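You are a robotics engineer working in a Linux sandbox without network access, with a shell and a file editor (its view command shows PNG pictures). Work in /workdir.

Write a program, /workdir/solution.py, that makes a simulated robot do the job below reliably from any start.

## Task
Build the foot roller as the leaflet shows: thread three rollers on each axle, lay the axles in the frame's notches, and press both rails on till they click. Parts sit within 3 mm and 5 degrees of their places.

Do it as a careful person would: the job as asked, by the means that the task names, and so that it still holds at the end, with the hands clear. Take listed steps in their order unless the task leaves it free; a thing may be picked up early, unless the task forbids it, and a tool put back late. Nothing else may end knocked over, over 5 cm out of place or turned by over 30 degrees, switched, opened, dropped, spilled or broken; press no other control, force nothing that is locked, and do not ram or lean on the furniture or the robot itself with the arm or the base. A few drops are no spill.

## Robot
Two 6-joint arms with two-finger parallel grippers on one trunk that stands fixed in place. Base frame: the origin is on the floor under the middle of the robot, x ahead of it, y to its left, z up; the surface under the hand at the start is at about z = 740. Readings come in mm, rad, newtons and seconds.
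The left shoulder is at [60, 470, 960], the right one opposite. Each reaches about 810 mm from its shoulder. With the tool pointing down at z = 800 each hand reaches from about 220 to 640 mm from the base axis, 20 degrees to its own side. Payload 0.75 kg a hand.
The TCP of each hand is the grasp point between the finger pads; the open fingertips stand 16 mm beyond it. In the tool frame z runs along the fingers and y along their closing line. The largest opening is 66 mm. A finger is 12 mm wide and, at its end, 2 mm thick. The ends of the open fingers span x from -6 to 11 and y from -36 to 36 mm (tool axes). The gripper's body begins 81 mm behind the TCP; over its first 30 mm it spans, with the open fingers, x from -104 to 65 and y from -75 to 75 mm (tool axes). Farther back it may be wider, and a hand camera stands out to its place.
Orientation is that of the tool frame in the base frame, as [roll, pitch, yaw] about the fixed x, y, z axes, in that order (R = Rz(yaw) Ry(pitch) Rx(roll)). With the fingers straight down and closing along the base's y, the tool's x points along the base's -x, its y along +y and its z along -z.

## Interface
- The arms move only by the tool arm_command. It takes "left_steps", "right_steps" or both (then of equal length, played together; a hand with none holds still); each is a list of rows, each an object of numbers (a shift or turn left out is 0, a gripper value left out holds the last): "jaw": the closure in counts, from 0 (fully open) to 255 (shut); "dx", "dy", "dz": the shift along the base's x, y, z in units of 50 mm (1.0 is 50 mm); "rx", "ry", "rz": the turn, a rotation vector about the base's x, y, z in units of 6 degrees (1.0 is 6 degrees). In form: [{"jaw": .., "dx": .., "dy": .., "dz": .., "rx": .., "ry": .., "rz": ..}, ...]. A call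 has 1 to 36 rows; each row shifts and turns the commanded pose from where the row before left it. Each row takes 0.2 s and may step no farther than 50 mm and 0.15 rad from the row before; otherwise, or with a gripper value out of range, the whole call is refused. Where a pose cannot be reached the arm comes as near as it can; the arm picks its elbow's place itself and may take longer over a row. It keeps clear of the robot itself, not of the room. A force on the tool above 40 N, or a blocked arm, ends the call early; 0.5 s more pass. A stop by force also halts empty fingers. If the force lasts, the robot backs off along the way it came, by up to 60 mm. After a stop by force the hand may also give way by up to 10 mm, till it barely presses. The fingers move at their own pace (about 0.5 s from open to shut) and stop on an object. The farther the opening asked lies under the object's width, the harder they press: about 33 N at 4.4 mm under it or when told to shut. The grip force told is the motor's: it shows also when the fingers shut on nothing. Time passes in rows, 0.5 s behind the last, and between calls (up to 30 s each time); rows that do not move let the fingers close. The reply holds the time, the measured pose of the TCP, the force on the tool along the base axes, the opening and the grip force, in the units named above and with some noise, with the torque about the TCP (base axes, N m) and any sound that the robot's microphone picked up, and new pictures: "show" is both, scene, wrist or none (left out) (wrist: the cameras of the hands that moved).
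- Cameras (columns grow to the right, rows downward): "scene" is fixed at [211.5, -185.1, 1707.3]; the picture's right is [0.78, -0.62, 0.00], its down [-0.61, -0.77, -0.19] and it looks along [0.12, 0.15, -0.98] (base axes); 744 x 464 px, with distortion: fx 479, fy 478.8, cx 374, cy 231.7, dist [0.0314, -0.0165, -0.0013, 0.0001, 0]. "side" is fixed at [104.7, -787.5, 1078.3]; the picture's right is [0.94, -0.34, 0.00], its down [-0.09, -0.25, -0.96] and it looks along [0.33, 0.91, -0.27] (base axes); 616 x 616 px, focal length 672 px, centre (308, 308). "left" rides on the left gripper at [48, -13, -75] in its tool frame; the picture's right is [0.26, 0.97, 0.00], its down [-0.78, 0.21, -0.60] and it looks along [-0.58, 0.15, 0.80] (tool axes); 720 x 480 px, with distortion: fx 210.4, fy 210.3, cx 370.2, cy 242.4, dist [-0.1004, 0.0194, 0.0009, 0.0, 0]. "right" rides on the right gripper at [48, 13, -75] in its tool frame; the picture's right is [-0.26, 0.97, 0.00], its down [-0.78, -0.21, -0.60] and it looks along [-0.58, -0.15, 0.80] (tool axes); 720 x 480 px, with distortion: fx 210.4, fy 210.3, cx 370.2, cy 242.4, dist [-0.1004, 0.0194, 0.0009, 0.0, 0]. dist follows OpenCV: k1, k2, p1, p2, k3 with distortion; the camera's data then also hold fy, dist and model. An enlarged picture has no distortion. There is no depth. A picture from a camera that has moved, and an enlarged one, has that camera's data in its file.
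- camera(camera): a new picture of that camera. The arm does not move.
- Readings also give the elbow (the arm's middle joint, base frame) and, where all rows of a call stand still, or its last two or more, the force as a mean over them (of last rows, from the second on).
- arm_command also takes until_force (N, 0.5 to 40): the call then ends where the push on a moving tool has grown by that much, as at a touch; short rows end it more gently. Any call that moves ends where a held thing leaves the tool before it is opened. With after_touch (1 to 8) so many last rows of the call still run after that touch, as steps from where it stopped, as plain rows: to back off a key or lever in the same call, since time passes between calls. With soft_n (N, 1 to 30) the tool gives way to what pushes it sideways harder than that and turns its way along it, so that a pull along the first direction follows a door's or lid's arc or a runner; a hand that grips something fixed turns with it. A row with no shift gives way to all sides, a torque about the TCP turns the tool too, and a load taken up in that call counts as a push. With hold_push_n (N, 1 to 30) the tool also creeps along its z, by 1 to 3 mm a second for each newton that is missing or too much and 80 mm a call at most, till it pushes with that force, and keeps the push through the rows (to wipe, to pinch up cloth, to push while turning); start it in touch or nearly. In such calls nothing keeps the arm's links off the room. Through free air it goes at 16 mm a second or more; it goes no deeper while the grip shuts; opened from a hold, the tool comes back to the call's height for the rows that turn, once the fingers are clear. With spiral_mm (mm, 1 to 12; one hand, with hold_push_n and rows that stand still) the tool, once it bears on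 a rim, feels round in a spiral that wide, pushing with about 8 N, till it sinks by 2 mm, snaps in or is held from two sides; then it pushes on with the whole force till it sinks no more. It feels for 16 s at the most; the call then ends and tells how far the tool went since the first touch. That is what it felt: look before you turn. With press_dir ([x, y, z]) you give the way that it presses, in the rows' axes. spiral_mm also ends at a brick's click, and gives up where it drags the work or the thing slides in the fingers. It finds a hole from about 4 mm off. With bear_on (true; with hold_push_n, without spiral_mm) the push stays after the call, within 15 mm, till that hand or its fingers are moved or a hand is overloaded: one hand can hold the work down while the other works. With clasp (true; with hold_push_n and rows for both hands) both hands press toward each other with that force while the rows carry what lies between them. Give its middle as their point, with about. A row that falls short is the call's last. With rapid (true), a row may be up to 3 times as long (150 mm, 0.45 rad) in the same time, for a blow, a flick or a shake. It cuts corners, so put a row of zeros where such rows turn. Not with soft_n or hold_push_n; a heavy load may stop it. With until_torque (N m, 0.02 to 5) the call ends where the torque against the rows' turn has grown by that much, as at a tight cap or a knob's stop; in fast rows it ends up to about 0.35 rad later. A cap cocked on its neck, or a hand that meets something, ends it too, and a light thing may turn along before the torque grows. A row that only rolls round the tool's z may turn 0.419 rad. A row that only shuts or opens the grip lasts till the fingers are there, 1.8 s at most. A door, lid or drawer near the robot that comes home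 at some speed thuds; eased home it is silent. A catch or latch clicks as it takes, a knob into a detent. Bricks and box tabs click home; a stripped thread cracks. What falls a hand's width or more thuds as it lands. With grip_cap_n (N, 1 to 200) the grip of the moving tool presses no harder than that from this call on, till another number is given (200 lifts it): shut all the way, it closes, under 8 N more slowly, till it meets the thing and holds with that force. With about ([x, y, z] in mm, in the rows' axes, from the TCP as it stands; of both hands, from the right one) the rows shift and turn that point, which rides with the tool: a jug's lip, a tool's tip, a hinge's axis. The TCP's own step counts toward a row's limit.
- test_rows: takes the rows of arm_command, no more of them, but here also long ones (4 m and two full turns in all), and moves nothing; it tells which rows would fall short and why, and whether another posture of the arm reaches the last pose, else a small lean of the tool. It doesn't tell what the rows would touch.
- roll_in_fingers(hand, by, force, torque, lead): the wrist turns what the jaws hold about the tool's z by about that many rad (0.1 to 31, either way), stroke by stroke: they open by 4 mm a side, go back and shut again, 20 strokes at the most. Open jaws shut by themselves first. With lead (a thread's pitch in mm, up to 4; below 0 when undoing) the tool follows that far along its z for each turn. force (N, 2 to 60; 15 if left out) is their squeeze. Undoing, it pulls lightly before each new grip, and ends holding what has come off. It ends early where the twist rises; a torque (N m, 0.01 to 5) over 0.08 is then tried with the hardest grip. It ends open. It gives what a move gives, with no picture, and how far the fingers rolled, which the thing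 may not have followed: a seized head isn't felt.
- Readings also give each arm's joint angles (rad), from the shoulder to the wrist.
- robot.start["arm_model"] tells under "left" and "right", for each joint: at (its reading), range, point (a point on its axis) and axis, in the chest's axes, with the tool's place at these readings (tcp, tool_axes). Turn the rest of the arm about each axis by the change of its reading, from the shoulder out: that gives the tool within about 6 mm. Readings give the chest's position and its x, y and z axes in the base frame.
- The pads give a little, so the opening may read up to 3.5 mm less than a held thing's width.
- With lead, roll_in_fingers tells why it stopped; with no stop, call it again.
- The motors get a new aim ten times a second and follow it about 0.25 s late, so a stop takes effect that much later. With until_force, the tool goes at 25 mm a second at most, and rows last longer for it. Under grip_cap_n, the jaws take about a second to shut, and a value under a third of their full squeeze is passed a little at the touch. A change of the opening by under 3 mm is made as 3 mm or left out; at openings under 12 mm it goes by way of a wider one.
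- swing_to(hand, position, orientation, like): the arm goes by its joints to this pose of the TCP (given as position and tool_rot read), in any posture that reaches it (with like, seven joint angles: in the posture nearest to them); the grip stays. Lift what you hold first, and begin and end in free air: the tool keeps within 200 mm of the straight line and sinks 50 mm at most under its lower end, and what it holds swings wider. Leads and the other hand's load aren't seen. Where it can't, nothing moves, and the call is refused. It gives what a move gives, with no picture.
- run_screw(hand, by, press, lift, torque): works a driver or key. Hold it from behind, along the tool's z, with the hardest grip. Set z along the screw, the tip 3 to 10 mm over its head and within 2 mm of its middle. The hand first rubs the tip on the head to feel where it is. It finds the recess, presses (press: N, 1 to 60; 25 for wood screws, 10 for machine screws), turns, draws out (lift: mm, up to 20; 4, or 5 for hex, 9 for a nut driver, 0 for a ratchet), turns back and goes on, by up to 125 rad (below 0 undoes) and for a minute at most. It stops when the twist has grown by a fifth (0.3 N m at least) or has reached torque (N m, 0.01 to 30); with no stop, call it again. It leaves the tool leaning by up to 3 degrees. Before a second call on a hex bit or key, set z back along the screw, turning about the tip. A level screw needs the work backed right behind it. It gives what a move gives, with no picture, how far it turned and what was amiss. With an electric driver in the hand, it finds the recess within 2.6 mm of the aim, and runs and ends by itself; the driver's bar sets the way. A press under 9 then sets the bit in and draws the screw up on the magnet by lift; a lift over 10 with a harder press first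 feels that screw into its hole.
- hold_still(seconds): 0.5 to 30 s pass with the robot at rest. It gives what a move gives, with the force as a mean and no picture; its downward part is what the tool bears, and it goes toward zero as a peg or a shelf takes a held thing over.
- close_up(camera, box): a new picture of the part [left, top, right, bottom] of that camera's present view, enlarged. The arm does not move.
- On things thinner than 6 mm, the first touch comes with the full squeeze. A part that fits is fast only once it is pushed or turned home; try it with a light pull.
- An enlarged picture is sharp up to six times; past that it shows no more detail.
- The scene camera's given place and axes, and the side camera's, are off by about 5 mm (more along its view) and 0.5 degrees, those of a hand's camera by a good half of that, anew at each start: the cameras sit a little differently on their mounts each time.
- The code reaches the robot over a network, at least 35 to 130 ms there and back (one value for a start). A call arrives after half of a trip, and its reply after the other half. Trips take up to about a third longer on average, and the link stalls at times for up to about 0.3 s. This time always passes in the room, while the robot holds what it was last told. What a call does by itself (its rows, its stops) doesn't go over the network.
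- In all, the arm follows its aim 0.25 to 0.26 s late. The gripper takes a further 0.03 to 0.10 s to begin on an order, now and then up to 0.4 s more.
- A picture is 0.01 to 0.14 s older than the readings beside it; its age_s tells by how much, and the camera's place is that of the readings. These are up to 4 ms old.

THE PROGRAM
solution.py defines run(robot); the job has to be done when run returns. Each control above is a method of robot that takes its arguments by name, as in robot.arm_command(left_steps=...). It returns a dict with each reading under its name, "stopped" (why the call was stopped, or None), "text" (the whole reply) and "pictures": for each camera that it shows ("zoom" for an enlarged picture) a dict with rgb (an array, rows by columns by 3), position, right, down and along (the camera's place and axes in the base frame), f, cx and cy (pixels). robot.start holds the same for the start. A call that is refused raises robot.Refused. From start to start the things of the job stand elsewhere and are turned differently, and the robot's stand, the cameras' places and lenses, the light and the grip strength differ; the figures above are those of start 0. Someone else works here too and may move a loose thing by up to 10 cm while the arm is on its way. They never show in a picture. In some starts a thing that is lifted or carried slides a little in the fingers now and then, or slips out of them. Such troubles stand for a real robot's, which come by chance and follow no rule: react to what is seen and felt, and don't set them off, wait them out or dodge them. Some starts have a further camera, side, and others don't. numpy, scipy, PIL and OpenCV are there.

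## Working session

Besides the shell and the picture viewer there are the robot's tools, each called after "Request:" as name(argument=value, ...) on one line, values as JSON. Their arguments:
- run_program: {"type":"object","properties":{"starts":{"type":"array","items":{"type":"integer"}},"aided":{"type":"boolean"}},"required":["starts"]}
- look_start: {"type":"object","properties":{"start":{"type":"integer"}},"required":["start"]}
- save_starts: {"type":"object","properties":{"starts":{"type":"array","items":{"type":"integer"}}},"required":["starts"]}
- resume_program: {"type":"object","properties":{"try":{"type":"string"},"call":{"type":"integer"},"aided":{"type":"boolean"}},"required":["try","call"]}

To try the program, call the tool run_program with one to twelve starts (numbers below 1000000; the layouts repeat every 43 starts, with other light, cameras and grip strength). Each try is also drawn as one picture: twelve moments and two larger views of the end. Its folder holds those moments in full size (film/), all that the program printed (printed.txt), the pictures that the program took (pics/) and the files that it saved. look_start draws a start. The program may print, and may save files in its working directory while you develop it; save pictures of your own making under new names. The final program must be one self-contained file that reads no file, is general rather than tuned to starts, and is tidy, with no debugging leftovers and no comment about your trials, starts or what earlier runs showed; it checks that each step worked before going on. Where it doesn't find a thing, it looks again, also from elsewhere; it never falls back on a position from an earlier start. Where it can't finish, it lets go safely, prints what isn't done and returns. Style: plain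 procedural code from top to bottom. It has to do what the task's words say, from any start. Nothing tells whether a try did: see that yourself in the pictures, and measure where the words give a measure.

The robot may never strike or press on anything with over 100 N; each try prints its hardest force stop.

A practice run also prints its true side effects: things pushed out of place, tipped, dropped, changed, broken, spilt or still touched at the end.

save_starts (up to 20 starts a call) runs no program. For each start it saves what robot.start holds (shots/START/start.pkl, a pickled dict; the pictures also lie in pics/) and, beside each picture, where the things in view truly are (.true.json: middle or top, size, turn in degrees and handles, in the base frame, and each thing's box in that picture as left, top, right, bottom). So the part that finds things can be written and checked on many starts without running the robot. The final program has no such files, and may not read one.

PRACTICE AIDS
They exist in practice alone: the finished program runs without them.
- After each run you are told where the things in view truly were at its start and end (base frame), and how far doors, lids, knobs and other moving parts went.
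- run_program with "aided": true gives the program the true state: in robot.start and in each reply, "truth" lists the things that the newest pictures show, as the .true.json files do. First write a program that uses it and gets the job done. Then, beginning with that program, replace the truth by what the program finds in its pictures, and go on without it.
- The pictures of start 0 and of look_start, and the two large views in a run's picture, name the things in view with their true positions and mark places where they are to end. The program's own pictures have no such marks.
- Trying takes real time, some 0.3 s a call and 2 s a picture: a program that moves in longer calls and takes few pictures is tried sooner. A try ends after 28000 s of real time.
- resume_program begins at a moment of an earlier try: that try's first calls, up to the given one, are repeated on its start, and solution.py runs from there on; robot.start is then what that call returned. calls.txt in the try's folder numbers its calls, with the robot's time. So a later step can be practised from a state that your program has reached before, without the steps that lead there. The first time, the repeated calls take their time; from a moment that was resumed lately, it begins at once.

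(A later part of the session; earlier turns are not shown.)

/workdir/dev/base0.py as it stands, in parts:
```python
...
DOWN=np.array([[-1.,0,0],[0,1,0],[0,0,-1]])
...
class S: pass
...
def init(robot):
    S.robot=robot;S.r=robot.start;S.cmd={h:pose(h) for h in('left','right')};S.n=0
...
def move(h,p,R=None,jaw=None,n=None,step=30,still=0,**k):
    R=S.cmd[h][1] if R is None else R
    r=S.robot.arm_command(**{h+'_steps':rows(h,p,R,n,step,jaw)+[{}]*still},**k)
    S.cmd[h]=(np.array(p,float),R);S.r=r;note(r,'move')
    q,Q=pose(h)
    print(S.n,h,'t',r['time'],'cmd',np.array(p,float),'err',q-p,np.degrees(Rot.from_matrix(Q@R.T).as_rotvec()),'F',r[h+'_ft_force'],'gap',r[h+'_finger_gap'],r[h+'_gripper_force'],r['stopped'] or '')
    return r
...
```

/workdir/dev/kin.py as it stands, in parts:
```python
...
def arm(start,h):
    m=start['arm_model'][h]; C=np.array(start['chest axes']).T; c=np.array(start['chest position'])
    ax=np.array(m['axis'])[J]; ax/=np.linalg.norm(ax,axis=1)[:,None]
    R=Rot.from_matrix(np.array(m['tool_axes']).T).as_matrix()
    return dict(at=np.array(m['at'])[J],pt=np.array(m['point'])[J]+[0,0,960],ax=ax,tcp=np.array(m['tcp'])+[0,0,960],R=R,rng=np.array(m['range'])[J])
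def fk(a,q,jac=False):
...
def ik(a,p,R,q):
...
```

Request:
run_program(starts=[1,3,7], aided=true)

```text
start 1: the program ran to its end; ended at 96 s after 77 calls; force stops 0; side effects: none; picture: runs/006_start1/film.png
truly, at the start (base frame, mm): roller frame middle [465.0, -80.0, 766.0], turned -90.0 degrees; roller axle middle [420.0, -231.0, 762.0], turned -90.0 degrees; ribbed roller middle [352.0, 225.0, 768.0], turned -90.0 degrees; knobbly roller middle [352.0, 155.0, 768.0], turned -90.0 degrees; ribbed roller middle [430.0, 225.0, 768.0], turned -90.0 degrees; roller axle middle [420.0, -271.0, 762.0], turned -90.0 degrees; knobbly roller middle [430.0, 155.0, 768.0], turned -90.0 degrees; smooth roller middle [508.0, 225.0, 768.0], turned -90.0 degrees; knobbly roller middle [430.0, 85.0, 768.0], turned -90.0 degrees; roller axle middle [420.0, -307.0, 762.0], turned -90.0 degrees; ribbed roller middle [508.0, 155.0, 768.0], turned -90.0 degrees; knobbly roller middle [508.0, 85.0, 768.0], turned -90.0 degrees; ribbed roller middle [352.0, 85.0, 768.0], turned -90.0 degrees; keeper rail middle [286.0, -113.0, 747.0], turned -99.0 degrees; keeper rail middle [349.0, -174.0, 747.0], turned 85.0 degrees; leaflet middle [689.0, -50.0, 873.0], turned -89.0 degrees
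truly, at the end (base frame, mm): roller frame middle [465.0, -80.0, 766.0], turned -90.0 degrees; roller axle middle [420.0, -231.0, 762.0], turned -90.0 degrees; ribbed roller middle [352.0, 225.0, 768.0], turned -90.0 degrees; knobbly roller middle [352.0, 155.0, 768.0], turned -90.0 degrees; ribbed roller middle [430.0, 225.0, 768.0], turned -90.0 degrees; roller axle middle [420.0, -271.0, 762.0], turned -90.0 degrees; knobbly roller middle [430.0, 155.0, 768.0], turned -90.0 degrees; smooth roller middle [508.0, 225.0, 768.0], turned -90.0 degrees; knobbly roller middle [430.0, 85.0, 768.0], turned -90.0 degrees; roller axle middle [420.0, -307.0, 762.0], turned -90.0 degrees; ribbed roller middle [508.0, 155.0, 768.0], turned -90.0 degrees; knobbly roller middle [508.0, 85.0, 768.0], turned -90.0 degrees; ribbed roller middle [352.0, 85.0, 768.0], turned -90.0 degrees; keeper rail middle [286.0, -113.0, 747.0], turned -99.0 degrees; keeper rail middle [349.0, -174.0, 747.0], turned 85.0 degrees; clamp knob middle [470.0, 540.0, 817.0], turned -90.0 degrees
0.48 -5.04] 
39 t 49.2 [ -5.4    4.52 -11.27] [-5.81 -2.57 -8.51] 
40 t 50.0 [-0.49  2.18  4.89] [-2.18 -1.26  3.94] 
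41 t 50.8 [-2.61  3.59 -2.96] [-2.94 -1.92 -3.79] 
42 t 51.6 [-0.72  2.9   1.25] [-0.91 -1.02  5.77] 
43 t 52.4 [-3.33  3.2  -9.91] [-5.36 -2.84 -6.65] 
44 t 53.4 [-5.83  4.03 -9.9 ] [-7.49 -3.23 -6.25] 
45 t 54.3 [-2.64  1.59  1.3 ] [-4.84 -2.    1.1 ] 
46 t 55.1 [0.64 1.59 4.23] [-0.7  -1.67  4.18] 
47 t 55.9 [ -5.11   6.77 -11.2 ] [-7.48 -5.66 -9.63] 
48 t 56.7 [ -3.64   3.65 -11.5 ] [-5.69 -2.9  -8.2 ] 
49 t 57.7 [-0.82  0.18  4.26] [-3.2  -0.39  5.06] 
50 t 58.5 [ -5.03   4.5  -13.27] [-9.14 -3.73 -9.41] 
51 t 59.4 [1.55 1.96 1.58] [ 0.29 -1.49  5.42] 
52 t 60.3 [-5.41  3.21 -7.33] [-6.45 -3.42 -2.9 ] 
53 t 61.1 [-0.05  0.34  2.87] [-1.13 -0.69  5.4 ] 
54 t 62.0 [-0.56  3.96 -6.65] [-3.01 -3.98 -2.99] 
55 t 62.8 [-2.51  1.51 -7.32] [-2.4  -1.05 -3.98] 
56 t 63.8 [2.66 0.91 3.31] [-0.43 -2.13  3.82] 
57 t 64.6 [ 0.31 -0.16  3.97] [-1.24 -0.47  5.59] 
58 t 65.5 [-2.71  4.49 -9.32] [-5.1  -4.83 -7.25] 
59 t 66.4 [-1.24  4.24 -8.09] [-2.97 -5.26 -5.57] 
60 t 67.2 [-0.41  2.69 -7.87] [-1.75 -2.49 -5.14] 
61 t 68.0 [-5.63  4.23 -1.01] [-7.07 -2.73  1.4 ] 
62 t 68.9 [-2.    0.79 -9.19] [-3.22 -0.93 -5.31] 
63 t 69.8 [0.25 1.43 2.78] [-1.56 -2.36  4.5 ] 
64 t 70.7 [-2.3   1.73  3.03] [-5.18 -1.87  3.72] 
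65 t 71.5 [ -3.94   1.92 -10.08] [-4.56 -0.63 -4.78] 
66 t 72.4 [-3.4   3.5  -4.72] [-4.72 -3.16 -0.66] 
67 t 73.2 [ -3.72   1.05 -11.38] [-4.98 -2.55 -7.27] 
68 t 74.2 [1.24 0.06 4.14] [ 0.86 -1.15  6.12] 
69 t 77.0 [ 2.1 -1.1  5.8] [0.4 1.2 2.9] 
70 right t 80.1 cmd [ 405. -110.  870.] err [-2.5 -4.7 -1.1] [-0.15  0.38 -0.23] F [-7.8, -8.5, 0.7] gap 66.0 0.1 
71 right t 81.5 cmd [365. -70. 850.] err [-2.4 -3.  -0.3] [ 0.18  0.33 -0.25] F [2.3, 5.4, 0.1] gap 66.0 0.0 
72 right t 82.9 cmd [ 425. -150.  860.] err [-2.9 -3.4 -8.3] [-0.58  0.61  0.48] F [9.9, 8.5, -5.3] gap 66.0 0.0 
73 right t 85.6 cmd [375. -80. 900.] err [-2.7 -5.5 -1.2] [-0.74 -0.62 -0.25] F [-8.2, -10.3, -0.4] gap 66.0 0.0 
74 right t 89.8 cmd [ 375. -140.  880.] err [-3.2 -2.1 -6.7] [-0.32  1.86  0.17] F [9.6, 9.3, -3.8] gap 66.0 0.1 
75 right t 91.4 cmd [ 405. -110.  860.] err [-6.4 -3.9 -0.6] [-0.49  1.59  0.69] F [-9.0, -6.4, 2.3] gap 66.0 0.0 
76 right t 94.6 cmd [ 345. -110.  930.] err [ -3.2  -4.7 -11.3] [-0.86  0.5   0.22] F [1.4, 0.6, -8.1] gap 66.0 0.0 
77 right t 96.1 cmd [ 385. -110.  850.] err [-2.  -2.5  3.8] [ 0.38 -0.43 -0.71] F [0.2, 1.7, 3.0] gap 66.0 0.1

start 3: the program ran to its end; ended at 94 s after 77 calls; force stops 0; side effects: none; picture: runs/006_start3/film.png
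truly, at the start (base frame, mm): roller frame middle [399.0, -149.0, 766.0], turned -90.0 degrees; roller axle middle [370.0, -281.0, 762.0], turned -90.0 degrees; ribbed roller middle [302.0, 175.0, 768.0], turned -90.0 degrees; knobbly roller middle [302.0, 105.0, 768.0], turned -90.0 degrees; ribbed roller middle [380.0, 175.0, 768.0], turned -90.0 degrees; roller axle middle [370.0, -320.0, 762.0], turned -90.0 degrees; knobbly roller middle [380.0, 105.0, 768.0], turned -90.0 degrees; smooth roller middle [458.0, 175.0, 768.0], turned -90.0 degrees; knobbly roller middle [380.0, 35.0, 768.0], turned -90.0 degrees; roller axle middle [370.0, -357.0, 762.0], turned -90.0 degrees; ribbed roller middle [458.0, 105.0, 768.0], turned -90.0 degrees; knobbly roller middle [458.0, 35.0, 768.0], turned -90.0 degrees; ribbed roller middle [302.0, 35.0, 768.0], turned -90.0 degrees; keeper rail middle [251.0, -390.0, 747.0], turned 128.0 degrees; keeper rail middle [231.0, -173.0, 747.0], turned -108.0 degrees; leaflet middle [625.0, -129.0, 873.0], turned -91.0 degrees
truly, at the end (base frame, mm): roller frame middle [399.0, -149.0, 766.0], turned -90.0 degrees; roller axle middle [370.0, -281.0, 762.0], turned -90.0 degrees; ribbed roller middle [302.0, 175.0, 768.0], turned -90.0 degrees; knobbly roller middle [302.0, 105.0, 768.0], turned -90.0 degrees; ribbed roller middle [380.0, 175.0, 768.0], turned -90.0 degrees; roller axle middle [370.0, -320.0, 762.0], turned -90.0 degrees; knobbly roller middle [380.0, 105.0, 768.0], turned -90.0 degrees; smooth roller middle [458.0, 175.0, 768.0], turned -90.0 degrees; knobbly roller middle [380.0, 35.0, 768.0], turned -90.0 degrees; roller axle middle [370.0, -357.0, 762.0], turned -90.0 degrees; ribbed roller middle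 [458.0, 105.0, 768.0], turned -90.0 degrees; knobbly roller middle [458.0, 35.0, 768.0], turned -90.0 degrees; ribbed roller middle [302.0, 35.0, 768.0], turned -90.0 degrees; keeper rail middle [251.0, -390.0, 747.0], turned 128.0 degrees; keeper rail middle [231.0, -173.0, 747.0], turned -108.0 degrees; clamp knob middle [420.0, 490.0, 817.0], turned -90.0 degrees
 -1.61  1.32] 
39 t 48.0 [ -4.53   6.38 -10.98] [-5.36 -3.47 -0.13] 
40 t 48.8 [-0.61  3.22  6.2 ] [-2.05 -1.18 10.01] 
41 t 49.6 [-2.02  5.73 -2.46] [-4.73 -3.09  3.72] 
42 t 50.5 [-0.87  5.33  4.06] [-2.28 -2.98  7.51] 
43 t 51.4 [-2.71  5.93 -7.12] [-3.53 -2.09  0.89] 
44 t 52.4 [-5.2   7.35 -8.11] [-6.16 -3.65  1.66] 
45 t 53.3 [-3.03  2.94  2.9 ] [-4.15 -1.53  6.55] 
46 t 54.2 [0.42 2.9  6.13] [-1.46 -1.88  8.06] 
47 t 55.0 [-4.12  7.84 -6.91] [-6.36 -4.92 -0.84] 
48 t 55.8 [-2.71  5.   -7.51] [-3.35 -2.33 -0.42] 
49 t 56.6 [-2.03  1.46  7.87] [-1.7   0.09  9.69] 
50 t 57.5 [ -6.62   6.69 -11.28] [-8.18 -3.51 -2.11] 
51 t 58.2 [0.83 2.2  6.19] [ 0.65 -1.58  9.63] 
52 t 59.0 [-6.48  4.83 -3.74] [-7.92 -3.74  1.45] 
53 t 59.8 [-0.57  0.38  6.38] [-0.16  0.47  8.79] 
54 t 60.8 [-1.84  6.25 -3.05] [-3.86 -4.13  1.93] 
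55 t 61.5 [-3.15  2.41 -4.02] [-3.42 -0.47  1.32] 
56 t 62.4 [0.22 2.05 4.82] [-0.73 -0.49  7.94] 
57 t 63.1 [-0.97  0.08  7.38] [-0.51  1.16  9.19] 
58 t 63.9 [-4.4   6.5  -7.82] [-7.35 -4.32 -2.56] 
59 t 64.7 [-1.2   7.02 -6.39] [-5.46 -5.1  -0.93] 
60 t 65.5 [-0.85  3.36 -6.27] [-2.26 -1.66  2.69] 
61 t 66.3 [-5.73  5.09  1.09] [-7.13 -2.56  5.59] 
62 t 67.2 [-2.24  2.   -6.2 ] [-1.76  0.7   2.39] 
63 t 68.0 [-0.15  2.03  6.29] [-0.49 -0.45 10.12] 
64 t 68.7 [-2.16  2.2   6.14] [-3.7  -1.39  8.89] 
65 t 69.5 [-3.58  3.71 -7.59] [-4.75 -0.63  2.05] 
66 t 70.3 [-4.69  6.99 -5.42] [-5.86 -3.63  4.1 ] 
67 t 71.2 [ -5.69   4.98 -10.99] [-6.27 -2.04 -0.4 ] 
68 t 72.1 [0.95 2.6  5.64] [ 1.3  -1.14  9.85] 
69 t 75.1 [-0.9  0.1  6.3] [0.  2.  7.5] 
70 right t 77.5 cmd [ 339. -179.  870.] err [-4.8 -6.8  4.1] [-1.74  0.62  1.4 ] F [-6.7, -6.4, 2.2] gap 65.9 0.2 
71 right t 78.7 cmd [ 299. -139.  850.] err [-0.3 -1.4  8.2] [-0.8   0.34  0.12] F [0.1, 1.4, 4.6] gap 65.9 0.1 
72 right t 80.5 cmd [ 359. -219.  860.] err [-1.9 -0.4  1.4] [-1.78  0.25  0.95] F [6.8, 7.2, -6.5] gap 65.9 0.0 
73 right t 83.0 cmd [ 309. -149.  900.] err [-1.9 -4.8  4.1] [-1.48  0.37  1.11] F [-5.9, -8.5, -1.3] gap 65.9 0.0 
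74 right t 87.2 cmd [ 309. -209.  880.] err [-2.7  0.   1.9] [-1.27  0.42  1.01] F [6.5, 8.4, -2.4] gap 65.9 0.0 
75 right t 88.8 cmd [ 339. -179.  860.] err [-5.6 -3.2  4.2] [-0.87 -0.07  1.57] F [-7.8, -5.7, 3.2] gap 65.9 0.1 
76 right t 92.0 cmd [ 279. -179.  930.] err [-1.7 -4.3 -1.7] [-2.02  0.64  0.91] F [1.0, -0.3, -8.1] gap 65.9 0.1 
77 right t 93.5 cmd [ 319. -179.  850.] err [ 0.   1.2 10.4] [-0.85 -0.02  0.24] F [-0.7, 1.2, 2.6] gap 65.9 0.1

start 7: the program ran to its end; ended at 94 s after 77 calls; force stops 0; side effects: none; picture: runs/006_start7/film.png
truly, at the start (base frame, mm): roller frame middle [500.0, -43.0, 766.0], turned -90.0 degrees; roller axle middle [470.0, -181.0, 762.0], turned -90.0 degrees; ribbed roller middle [402.0, 275.0, 768.0], turned -90.0 degrees; knobbly roller middle [402.0, 205.0, 768.0], turned -90.0 degrees; ribbed roller middle [480.0, 275.0, 768.0], turned -90.0 degrees; roller axle middle [470.0, -220.0, 762.0], turned -90.0 degrees; knobbly roller middle [480.0, 205.0, 768.0], turned -90.0 degrees; smooth roller middle [558.0, 275.0, 768.0], turned -90.0 degrees; knobbly roller middle [480.0, 135.0, 768.0], turned -90.0 degrees; roller axle middle [470.0, -257.0, 762.0], turned -90.0 degrees; ribbed roller middle [558.0, 205.0, 768.0], turned -90.0 degrees; knobbly roller middle [558.0, 135.0, 768.0], turned -90.0 degrees; ribbed roller middle [402.0, 135.0, 768.0], turned -90.0 degrees; keeper rail middle [316.0, 302.0, 747.0], turned 77.0 degrees; keeper rail middle [363.0, -100.0, 747.0], turned 85.0 degrees
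truly, at the end (base frame, mm): roller frame middle [500.0, -43.0, 766.0], turned -90.0 degrees; roller axle middle [470.0, -181.0, 762.0], turned -90.0 degrees; ribbed roller middle [402.0, 275.0, 768.0], turned -90.0 degrees; knobbly roller middle [402.0, 205.0, 768.0], turned -90.0 degrees; ribbed roller middle [480.0, 275.0, 768.0], turned -90.0 degrees; roller axle middle [470.0, -220.0, 762.0], turned -90.0 degrees; knobbly roller middle [480.0, 205.0, 768.0], turned -90.0 degrees; smooth roller middle [558.0, 275.0, 768.0], turned -90.0 degrees; knobbly roller middle [480.0, 135.0, 768.0], turned -90.0 degrees; roller axle middle [470.0, -257.0, 762.0], turned -90.0 degrees; ribbed roller middle [558.0, 205.0, 768.0], turned -90.0 degrees; knobbly roller middle [558.0, 135.0, 768.0], turned -90.0 degrees; ribbed roller middle [402.0, 135.0, 768.0], turned -90.0 degrees; keeper rail middle [316.0, 302.0, 747.0], turned 77.0 degrees; keeper rail middle [363.0, -100.0, 747.0], turned 85.0 degrees; scrap tray middle [490.0, 430.0, 755.0], turned -88.0 degrees
8.0 [ -5.84   4.01 -12.59] [ -6.7   -5.11 -11.99] 
40 t 48.7 [-1.39  2.24  3.1 ] [-2.75 -2.85  5.1 ] 
41 t 49.5 [-3.94  2.79 -6.18] [-3.44 -3.36 -3.39] 
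42 t 50.3 [-1.74  1.73  3.27] [-2.57 -4.19  3.47] 
43 t 51.1 [-4.53  2.   -9.78] [-4.83 -4.21 -9.38] 
44 t 51.9 [ -7.86   2.08 -10.17] [-7.   -3.91 -8.08] 
45 t 52.8 [-3.56  1.1   1.15] [-3.18 -2.56  3.15] 
46 t 53.6 [-0.83  0.85  4.04] [-2.25 -3.35  4.64] 
47 t 54.4 [-5.24  4.41 -9.16] [ -8.33  -6.43 -10.06] 
48 t 55.1 [ -2.61   0.47 -10.  ] [ -5.28  -4.09 -10.2 ] 
49 t 55.9 [-2.15 -0.09  4.56] [-1.78 -2.21  4.86] 
50 t 56.7 [ -7.42   3.6  -13.84] [ -6.84  -5.36 -13.14] 
51 t 57.5 [1.55 0.52 3.86] [ 0.82 -1.83  4.96] 
52 t 58.3 [-6.61  1.87 -8.79] [-6.04 -4.08 -5.29] 
53 t 59.1 [-1.37  0.5   1.28] [ 0.08 -1.77  4.89] 
54 t 59.9 [-2.38  4.07 -8.23] [-2.11 -6.08 -5.13] 
55 t 60.6 [-3.7   1.34 -9.41] [-2.88 -2.08 -5.91] 
56 t 61.4 [-0.28  2.29 -0.49] [ 0.38 -2.15  2.81] 
57 t 62.4 [-0.12 -0.23  3.75] [-0.24 -1.59  5.65] 
58 t 63.3 [ -4.08   4.99 -12.98] [-3.11 -5.11 -9.08] 
59 t 64.2 [ -3.     4.7  -10.96] [-3.49 -4.12 -9.26] 
60 t 65.0 [-1.84  2.79 -9.54] [ -2.47  -0.99 -10.34] 
61 t 66.0 [-5.93  3.19 -0.25] [-5.42 -0.58 -0.25] 
62 t 67.0 [-3.95  1.86 -9.42] [ -4.48  -1.92 -10.12] 
63 t 67.9 [-2.08  2.47  1.51] [-0.94 -2.06  3.01] 
64 t 68.7 [-3.73  3.46  0.46] [-1.27 -1.34  4.96] 
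65 t 69.4 [ -5.68   3.01 -12.41] [-4.07 -1.69 -9.11] 
66 t 70.2 [-4.87  5.09 -7.96] [-4.77 -4.16 -5.76] 
67 t 71.0 [ -5.53   3.37 -13.37] [ -4.58  -3.34 -10.68] 
68 t 72.0 [0.25 1.42 3.1 ] [ 0.98 -3.5   6.31] 
69 t 74.8 [3.6 0.6 5.1] [2.7 0.1 5.6] 
70 right t 78.2 cmd [440. -73. 870.] err [-3.3 -8.6  1.4] [-0.05  0.09  0.19] F [-8.8, -8.2, 1.5] gap 66.0 0.1 
71 right t 79.5 cmd [400. -33. 850.] err [-2.3 -2.9  0.5] [-0.23  0.3   0.12] F [2.1, 5.1, 1.8] gap 66.0 0.1 
72 right t 80.9 cmd [ 460. -113.  860.] err [-0.4 -6.6 -9.9] [-0.69  0.57  0.43] F [9.8, 9.0, -5.3] gap 66.0 0.1 
73 right t 83.7 cmd [410. -43. 900.] err [ 0.  -6.3  1.4] [-1.04 -0.34 -0.2 ] F [-7.4, -8.9, 0.7] gap 66.0 0.0 
74 right t 88.1 cmd [ 410. -103.  880.] err [-1.8 -3.9 -8.3] [-0.34  2.06  0.51] F [7.0, 8.0, -5.9] gap 66.0 0.0 
75 right t 89.7 cmd [440. -73. 860.] err [-3.6 -6.1  1.7] [-0.44  1.64  0.89] F [-8.1, -7.5, 3.2] gap 66.0 0.0 
76 right t 92.9 cmd [380. -73. 930.] err [ -1.   -5.1 -12.3] [-0.96  0.85  0.31] F [2.3, 1.5, -6.7] gap 66.0 0.0 
77 right t 94.3 cmd [420. -73. 850.] err [-0.7 -1.7  6.3] [ 0.12 -0.36 -0.07] F [1.2, 0.4, 4.7] gap 66.0 0.1
```

```bash
ls /workdir/runs
```

```text
004_start2
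005_start2
006_start1
006_start3
006_start7
```

```bash
cd /workdir; cat > dev/an2.py <<'E'
import sys,pickle;sys.path.insert(0,'dev')
from kin import *
np.set_printoptions(precision=2,suppress=True,linewidth=170)
for s in (1,3,7):
  st=pickle.load(open(f'shots/{s}/start.pkl','rb'));L=pickle.load(open(f'runs/006_start{s}/log.pkl','rb'))
  for h in('left','right'):
    a=arm(st,h);D=[]
    for n,tag,r,pics,cmd in L:
        if tag!='move':continue
        qr=np.array(r[h+'_joint angles'])[J];p=np.array(r[h+'_position']);R=Rot.from_euler('xyz',r[h+'_tool_rot']).as_matrix()
        q=ik(a,p,R,qr);qc=ik(a,*cmd[h],qr)
        Jm=fk(a,q,True)[2];Jm[:3]/=1000
        tau=Jm.T@np.r_[r[h+'_ft_force'],r[h+'_moment']]
        D.append((n,q,qc,tau))
    n=np.array([d[0] for d in D]);q,qc,tau=[np.array([d[i] for d in D]) for i in(1,2,3)]
    dq=np.diff(q,axis=0,prepend=q[:1]);m=(n>28)&(n<69)
    print(s,h)
    for j in range(6):
        e=(qc-q)[m,j]*1e3;d=dq[m,j]*1e3;t=tau[m,j]
        k,b=np.polyfit(t,e,1)
        print('  j',j,'up %.1f+-%.1f dn %.1f+-%.1f half %.1f | tau up %.2f dn %.2f | mrad/Nm %.1f off %.1f res %.1f'%(e[d>4].mean(),e[d>4].std(),e[d<-4].mean(),e[d<-4].std(),(e[d>4].mean()-e[d<-4].mean())/2,t[d>4].mean(),t[d<-4].mean(),k,b,(e-k*t-b).std()))
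E
python3 dev/an2.py; ls runs/006_start1/pics | grep png | tr '\n' ' '
```

```text
1 left
  j 0 up 6.3+-1.5 dn 1.9+-0.8 half 2.2 | tau up -0.14 dn 0.10 | mrad/Nm -4.7 off 3.7 res 2.3
  j 1 up 16.2+-2.3 dn -11.1+-2.3 half 13.6 | tau up -0.91 dn 0.40 | mrad/Nm -5.1 off 3.0 res 9.4
  j 2 up -12.2+-2.9 dn -22.0+-4.2 half 4.9 | tau up -3.21 dn 1.92 | mrad/Nm -1.7 off -17.9 res 4.4
  j 3 up -3.6+-2.0 dn -10.4+-2.4 half 3.4 | tau up -0.14 dn 0.12 | mrad/Nm -17.0 off -7.0 res 2.9
  j 4 up 12.3+-3.8 dn 4.5+-2.8 half 3.9 | tau up -1.03 dn 0.18 | mrad/Nm -0.9 off 8.3 res 4.9
  j 5 up 10.2+-3.6 dn 3.5+-3.8 half 3.4 | tau up -0.00 dn 0.00 | mrad/Nm 9.1 off 6.5 res 4.5
1 right
  j 0 up 5.9+-2.0 dn 0.2+-1.5 half 2.8 | tau up -0.11 dn 0.11 | mrad/Nm -6.1 off 3.4 res 2.6
  j 1 up 20.5+-2.5 dn -5.6+-2.0 half 13.1 | tau up -0.88 dn 0.64 | mrad/Nm -7.1 off 9.4 res 7.6
  j 2 up -13.3+-3.0 dn -25.2+-2.5 half 6.0 | tau up -2.12 dn 2.04 | mrad/Nm -2.2 off -18.4 res 4.0
  j 3 up -5.3+-3.2 dn -11.6+-2.7 half 3.2 | tau up -0.10 dn 0.07 | mrad/Nm -13.3 off -9.0 res 3.8
  j 4 up 9.4+-3.4 dn 1.7+-2.9 half 3.9 | tau up -0.92 dn 0.20 | mrad/Nm -1.3 off 5.0 res 4.7
  j 5 up 11.0+-2.8 dn 5.6+-4.1 half 2.7 | tau up -0.01 dn 0.00 | mrad/Nm 3.8 off 8.8 res 4.5
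3 left
  j 0 up 4.0+-1.7 dn -0.8+-1.0 half 2.4 | tau up -0.11 dn 0.08 | mrad/Nm -6.4 off 1.6 res 2.5
  j 1 up 24.1+-1.6 dn -4.6+-1.8 half 14.3 | tau up -1.09 dn 0.62 | mrad/Nm -5.1 off 11.4 res 8.7
  j 2 up -17.1+-2.7 dn -30.0+-3.1 half 6.5 | tau up -2.92 dn 2.12 | mrad/Nm -2.3 off -23.8 res 3.5
  j 3 up 3.1+-1.9 dn -3.2+-2.5 half 3.1 | tau up -0.10 dn 0.12 | mrad/Nm -14.6 off -0.3 res 3.2
  j 4 up 10.4+-4.0 dn 2.1+-3.5 half 4.2 | tau up -1.15 dn 0.06 | mrad/Nm -0.8 off 6.3 res 5.2
  j 5 up 6.2+-2.3 dn 1.0+-3.0 half 2.6 | tau up -0.01 dn 0.00 | mrad/Nm -7.2 off 3.5 res 3.6
3 right
  j 0 up -0.5+-1.5 dn -8.3+-1.5 half 3.9 | tau up -0.14 dn 0.23 | mrad/Nm -9.0 off -4.5 res 2.5
  j 1 up 17.8+-1.9 dn -2.9+-3.3 half 10.3 | tau up -0.69 dn 0.81 | mrad/Nm -5.5 off 8.7 res 7.6
  j 2 up 12.3+-2.4 dn -1.2+-4.3 half 6.8 | tau up -2.45 dn 2.09 | mrad/Nm -2.3 off 5.5 res 3.5
  j 3 up 13.7+-2.8 dn 4.9+-3.6 half 4.4 | tau up -0.10 dn 0.19 | mrad/Nm -12.8 off 9.9 res 4.5
  j 4 up -31.9+-2.8 dn -41.6+-3.1 half 4.9 | tau up -0.84 dn 0.19 | mrad/Nm -1.6 off -36.8 res 5.4
  j 5 up 12.8+-4.4 dn 5.4+-3.6 half 3.7 | tau up -0.01 dn 0.02 | mrad/Nm 4.1 off 8.8 res 4.8
7 left
  j 0 up 4.7+-0.8 dn 1.7+-1.9 half 1.5 | tau up 0.07 dn -0.03 | mrad/Nm -0.7 off 3.1 res 2.3
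  j 1 up 14.7+-2.9 dn -13.0+-3.0 half 13.8 | tau up -0.37 dn 0.50 | mrad/Nm -5.0 off 1.5 res 9.8
  j 2 up -12.4+-4.5 dn -23.8+-3.0 half 5.7 | tau up -2.88 dn 2.06 | mrad/Nm -1.3 off -18.8 res 4.9
  j 3 up -2.6+-2.2 dn -9.7+-3.0 half 3.5 | tau up -0.11 dn 0.13 | mrad/Nm -19.0 off -6.1 res 3.3
  j 4 up 11.5+-4.6 dn 3.2+-2.9 half 4.1 | tau up -1.25 dn 0.17 | mrad/Nm -1.2 off 7.0 res 4.8
  j 5 up 8.6+-2.7 dn 4.0+-3.3 half 2.3 | tau up 0.01 dn 0.02 | mrad/Nm 14.4 off 6.3 res 3.6
7 right
  j 0 up 5.8+-2.0 dn 2.3+-2.0 half 1.8 | tau up -0.02 dn 0.07 | mrad/Nm -3.0 off 4.2 res 2.4
  j 1 up 16.3+-9.9 dn -9.2+-2.6 half 12.7 | tau up -0.16 dn 0.83 | mrad/Nm -5.7 off 8.2 res 9.7
  j 2 up -18.1+-2.4 dn -28.0+-5.2 half 4.9 | tau up -2.03 dn 1.54 | mrad/Nm -1.7 off -22.5 res 5.0
  j 3 up -2.3+-2.9 dn -10.1+-2.0 half 3.9 | tau up -0.09 dn 0.12 | mrad/Nm -14.9 off -6.0 res 3.6
  j 4 up 11.9+-4.0 dn 4.1+-3.7 half 3.9 | tau up -1.19 dn -0.09 | mrad/Nm -1.1 off 7.5 res 4.9
  j 5 up 8.0+-3.2 dn 3.8+-3.3 half 2.1 | tau up -0.01 dn -0.00 | mrad/Nm -2.8 off 5.8 res 3.6
000_left.png 000_right.png 000_scene.png 000_side.png 001_scene.png 002_zoom.png 003_zoom.png 004_zoom.png 005_zoom.png 006_zoom.png 007_left.png 007_right.png 008_left.png 008_right.png 009_left.png 009_right.png 011_left.png 011_right.png 012_left.png 012_right.png 014_left.png 014_right.png 015_left.png 015_right.png 017_left.png 017_right.png 018_left.png 018_right.png 019_left.png 019_right.png 022_left.png 022_right.png 024_left.png 024_right.png 026_left.png 026_right.png 029_left.png 029_right.png 031_left.png 031_right.png 033_left.png 033_right.png 083_right.png 084_right.png 085_right.png 087_right.png 088_right.png 090_right.png 091_right.png 092_right.png 
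```

```bash
cd /workdir; sed -i 's/^LOG=\[\]/LOG=[]\n_f=open("out.txt","w")\ndef print(*a): _f.write(" ".join(str(x) for x in a)+"\\n");_f.flush()/' dev/base0.py; cat dev/base0.py dev/kin.py > solution.py; cat >> solution.py <<'E'
def run(robot):
    init(robot)
    move('left',[400,205,880],DOWN)
    a=arm(robot.start,'left')
    q=ik(a,*S.cmd['left'],np.array(S.r['left_joint angles'])[J])
    for k in list(range(0,45))+list(range(45,0,-1)):
        move('left',*fk(a,q+k*1e-3))
    for k in range(6):
        move('left',*S.cmd['left'],still=5)
    for k in list(range(0,16))+list(range(16,0,-1)):
        move('left',*fk(a,q+k*3e-3),n=5)
E
cat > dev/an3.py <<'E'
import sys,pickle,glob;sys.path.insert(0,'dev')
from kin import *
import cv2
st=pickle.load(open('shots/1/start.pkl','rb'));L=pickle.load(open(sorted(glob.glob('runs/*_start1'))[-1]+'/log.pkl','rb'))
a=arm(st,'left');Q=[];C=[];QR=[]
for n,tag,r,pics,cmd in L:
    qr=np.array(r['left_joint angles'])[J];p=np.array(r['left_position']);R=Rot.from_euler('xyz',r['left_tool_rot']).as_matrix()
    Q.append(ik(a,p,R,qr));C.append(ik(a,*cmd['left'],qr));QR.append(qr)
Q=np.array(Q);C=np.array(C);QR=np.array(QR)
im=np.full((1200,1400,3),255,np.uint8)
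for j in range(6):
    for X,col in((C-C[0],(0,0,0)),(QR-QR[0],(0,0,255))):
        for i in range(len(X)): cv2.circle(im,(20+i*10,int(j*200+170-X[i,j]*3000)),2,col,-1)
cv2.imwrite('/tmp/m.png',im)
E
```

```text
(no output)
```

Request:
run_program(starts=[1])

```text
start 1: the program ran to its end; ended at 139 s after 129 calls; force stops 0; side effects: none; picture: runs/007_start1/film.png
truly, at the start (base frame, mm): roller frame middle [465.0, -80.0, 766.0], turned -90.0 degrees; roller axle middle [420.0, -231.0, 762.0], turned -90.0 degrees; ribbed roller middle [352.0, 225.0, 768.0], turned -90.0 degrees; knobbly roller middle [352.0, 155.0, 768.0], turned -90.0 degrees; ribbed roller middle [430.0, 225.0, 768.0], turned -90.0 degrees; roller axle middle [420.0, -271.0, 762.0], turned -90.0 degrees; knobbly roller middle [430.0, 155.0, 768.0], turned -90.0 degrees; smooth roller middle [508.0, 225.0, 768.0], turned -90.0 degrees; knobbly roller middle [430.0, 85.0, 768.0], turned -90.0 degrees; roller axle middle [420.0, -307.0, 762.0], turned -90.0 degrees; ribbed roller middle [508.0, 155.0, 768.0], turned -90.0 degrees; knobbly roller middle [508.0, 85.0, 768.0], turned -90.0 degrees; ribbed roller middle [352.0, 85.0, 768.0], turned -90.0 degrees; keeper rail middle [286.0, -113.0, 747.0], turned -99.0 degrees; keeper rail middle [349.0, -174.0, 747.0], turned 85.0 degrees; leaflet middle [689.0, -50.0, 873.0], turned -89.0 degrees
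truly, at the end (base frame, mm): roller frame middle [465.0, -80.0, 766.0], turned -90.0 degrees; roller axle middle [420.0, -231.0, 762.0], turned -90.0 degrees; ribbed roller middle [352.0, 225.0, 768.0], turned -90.0 degrees; knobbly roller middle [352.0, 155.0, 768.0], turned -90.0 degrees; ribbed roller middle [430.0, 225.0, 768.0], turned -90.0 degrees; roller axle middle [420.0, -271.0, 762.0], turned -90.0 degrees; knobbly roller middle [430.0, 155.0, 768.0], turned -90.0 degrees; smooth roller middle [508.0, 225.0, 768.0], turned -90.0 degrees; knobbly roller middle [430.0, 85.0, 768.0], turned -90.0 degrees; roller axle middle [420.0, -307.0, 762.0], turned -90.0 degrees; ribbed roller middle [508.0, 155.0, 768.0], turned -90.0 degrees; knobbly roller middle [508.0, 85.0, 768.0], turned -90.0 degrees; ribbed roller middle [352.0, 85.0, 768.0], turned -90.0 degrees; keeper rail middle [286.0, -113.0, 747.0], turned -99.0 degrees; keeper rail middle [349.0, -174.0, 747.0], turned 85.0 degrees; scrap tray middle [440.0, 380.0, 755.0], turned -88.0 degrees
```

```bash
cd /workdir; python3 dev/an3.py
```

```text
(no output)
```

View /tmp/m.png

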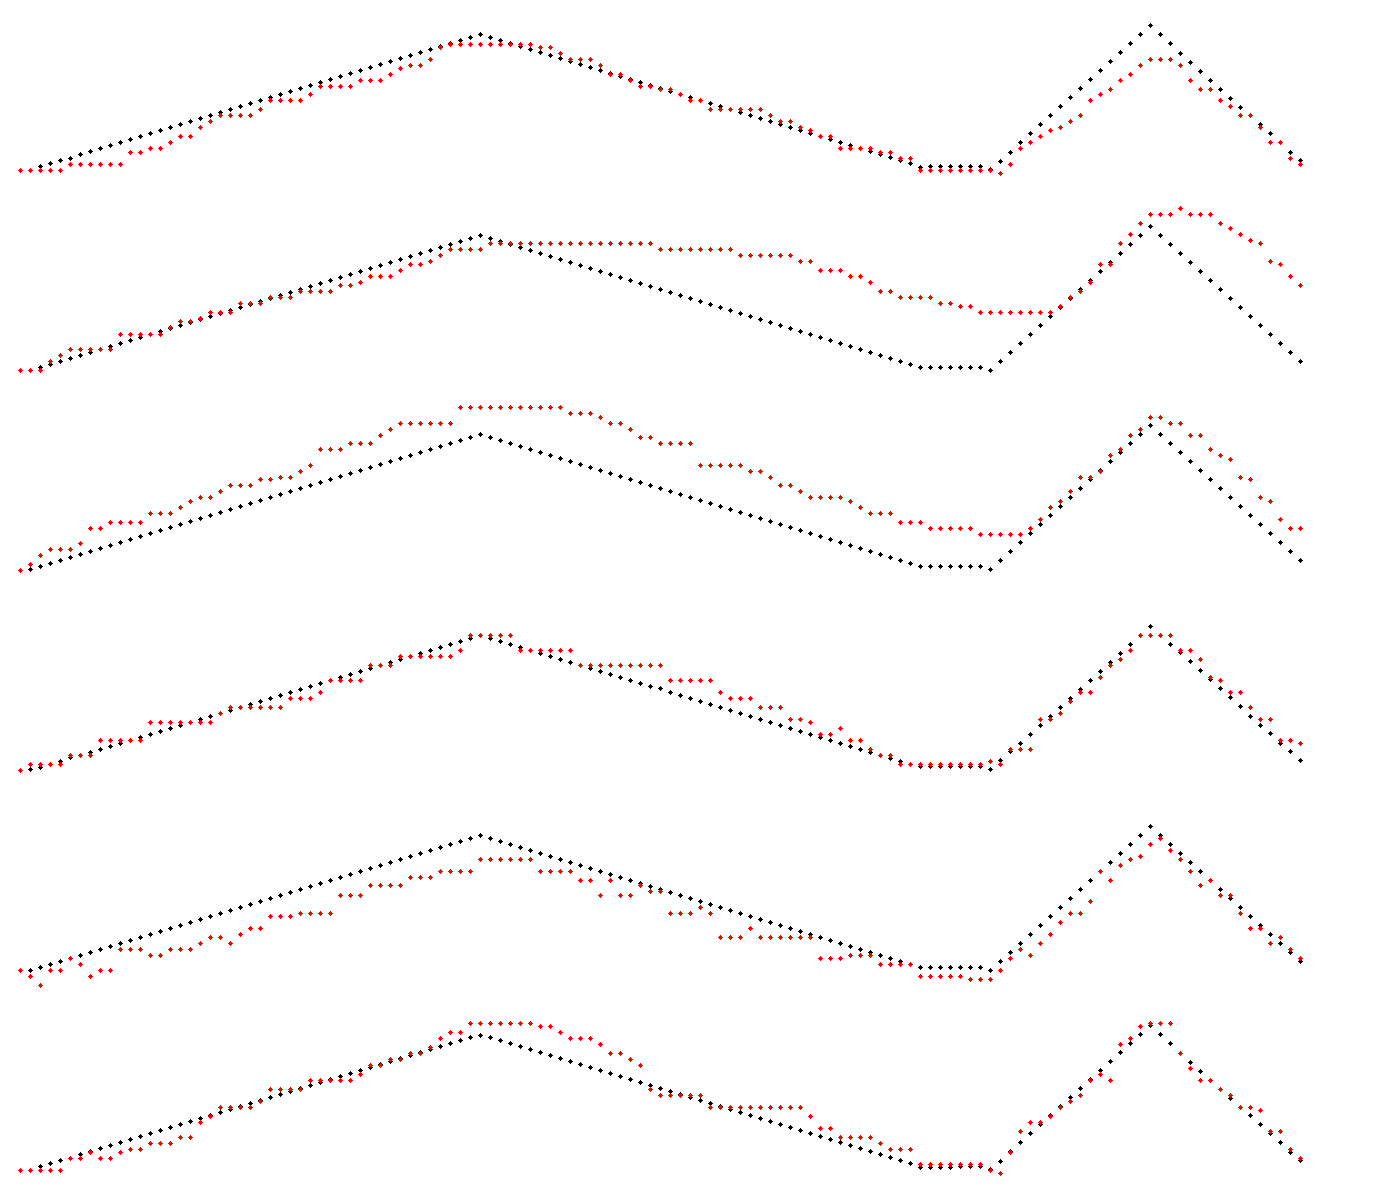

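```bash
cd /workdir; cat > dev/ortho.py <<'E'
import sys,json,numpy as np,cv2
def load(f):
    c=json.load(open(f[:-4]+'.json'));c={k:np.array(v) if isinstance(v,list) else v for k,v in c.items()}
    c['rgb']=cv2.imread(f)[...,::-1].copy();return c
def proj(c,P):
    d=np.asarray(P,float)-c['position'];z=d@c['along'];x=d@c['right']/z;y=d@c['down']/z
    if 'dist' in c:
        k1,k2,p1,p2,k3=c['dist'];r=x*x+y*y;s=1+k1*r+k2*r*r+k3*r**3
        x,y=x*s+2*p1*x*y+p2*(r+2*x*x),y*s+p1*(r+2*y*y)+2*p2*x*y
    return np.stack([x*c['f']+c['cx'],y*c.get('fy',c['f'])+c['cy']],-1)
def ortho(c,ctr,z,hx,hy,s=6,grid=10):
    ys=ctr[1]+hy-np.arange(int(2*hy*s))/s;xs=ctr[0]+hx-np.arange(int(2*hx*s))/s
    X,Y=np.meshgrid(xs,ys,indexing='ij');u=proj(c,np.stack([X,Y,X*0+z],-1)).astype(np.float32)-0.5
    im=cv2.remap(c['rgb'],u[...,0],u[...,1],cv2.INTER_CUBIC)[...,::-1].copy()
    im=cv2.convertScaleAbs(im,alpha=1.5)
    for v in range(-int(hy//grid)*grid,int(hy),grid):
        px=int((hy-v)*s);cv2.line(im,(px,0),(px,12),(0,255,255));cv2.putText(im,str(v),(px-10,24),0,.35,(0,255,255))
        for w in range(-int(hx//grid)*grid,int(hx),grid): cv2.circle(im,(px,int((hx-w)*s)),1,(0,255,255),-1)
    for w in range(-int(hx//grid)*grid,int(hx),grid):
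        cv2.putText(im,str(w),(0,int((hx-w)*s)+4),0,.35,(0,255,255))
    return im
if __name__=='__main__':
    a=[float(x) for x in sys.argv[3:]]
    cv2.imwrite(sys.argv[2],ortho(load(sys.argv[1]),a[:2],*a[2:]))
E
python3 dev/ortho.py runs/006_start1/pics/002_zoom.png /tmp/m.png 465 -80 784 105 120 5;python3 dev/ortho.py runs/006_start1/pics/003_zoom.png /tmp/m2.png 430 155 768 135 125 4;  python3 dev/ortho.py runs/006_start1/pics/004_zoom.png /tmp/m3.png 420 -270 762 95 75 4; cat runs/006_start1/pics/002_zoom.json
```

```text
{"position": [407.4, -94.9, 1727.4], "right": [0.9946, 0.1039, 0.0], "down": [0.1036, -0.9915, -0.0784], "along": [-0.0082, 0.078, -0.9969], "f": 1720.8, "cx": 269.0, "cy": 113.2, "age_s": 0.092}
```

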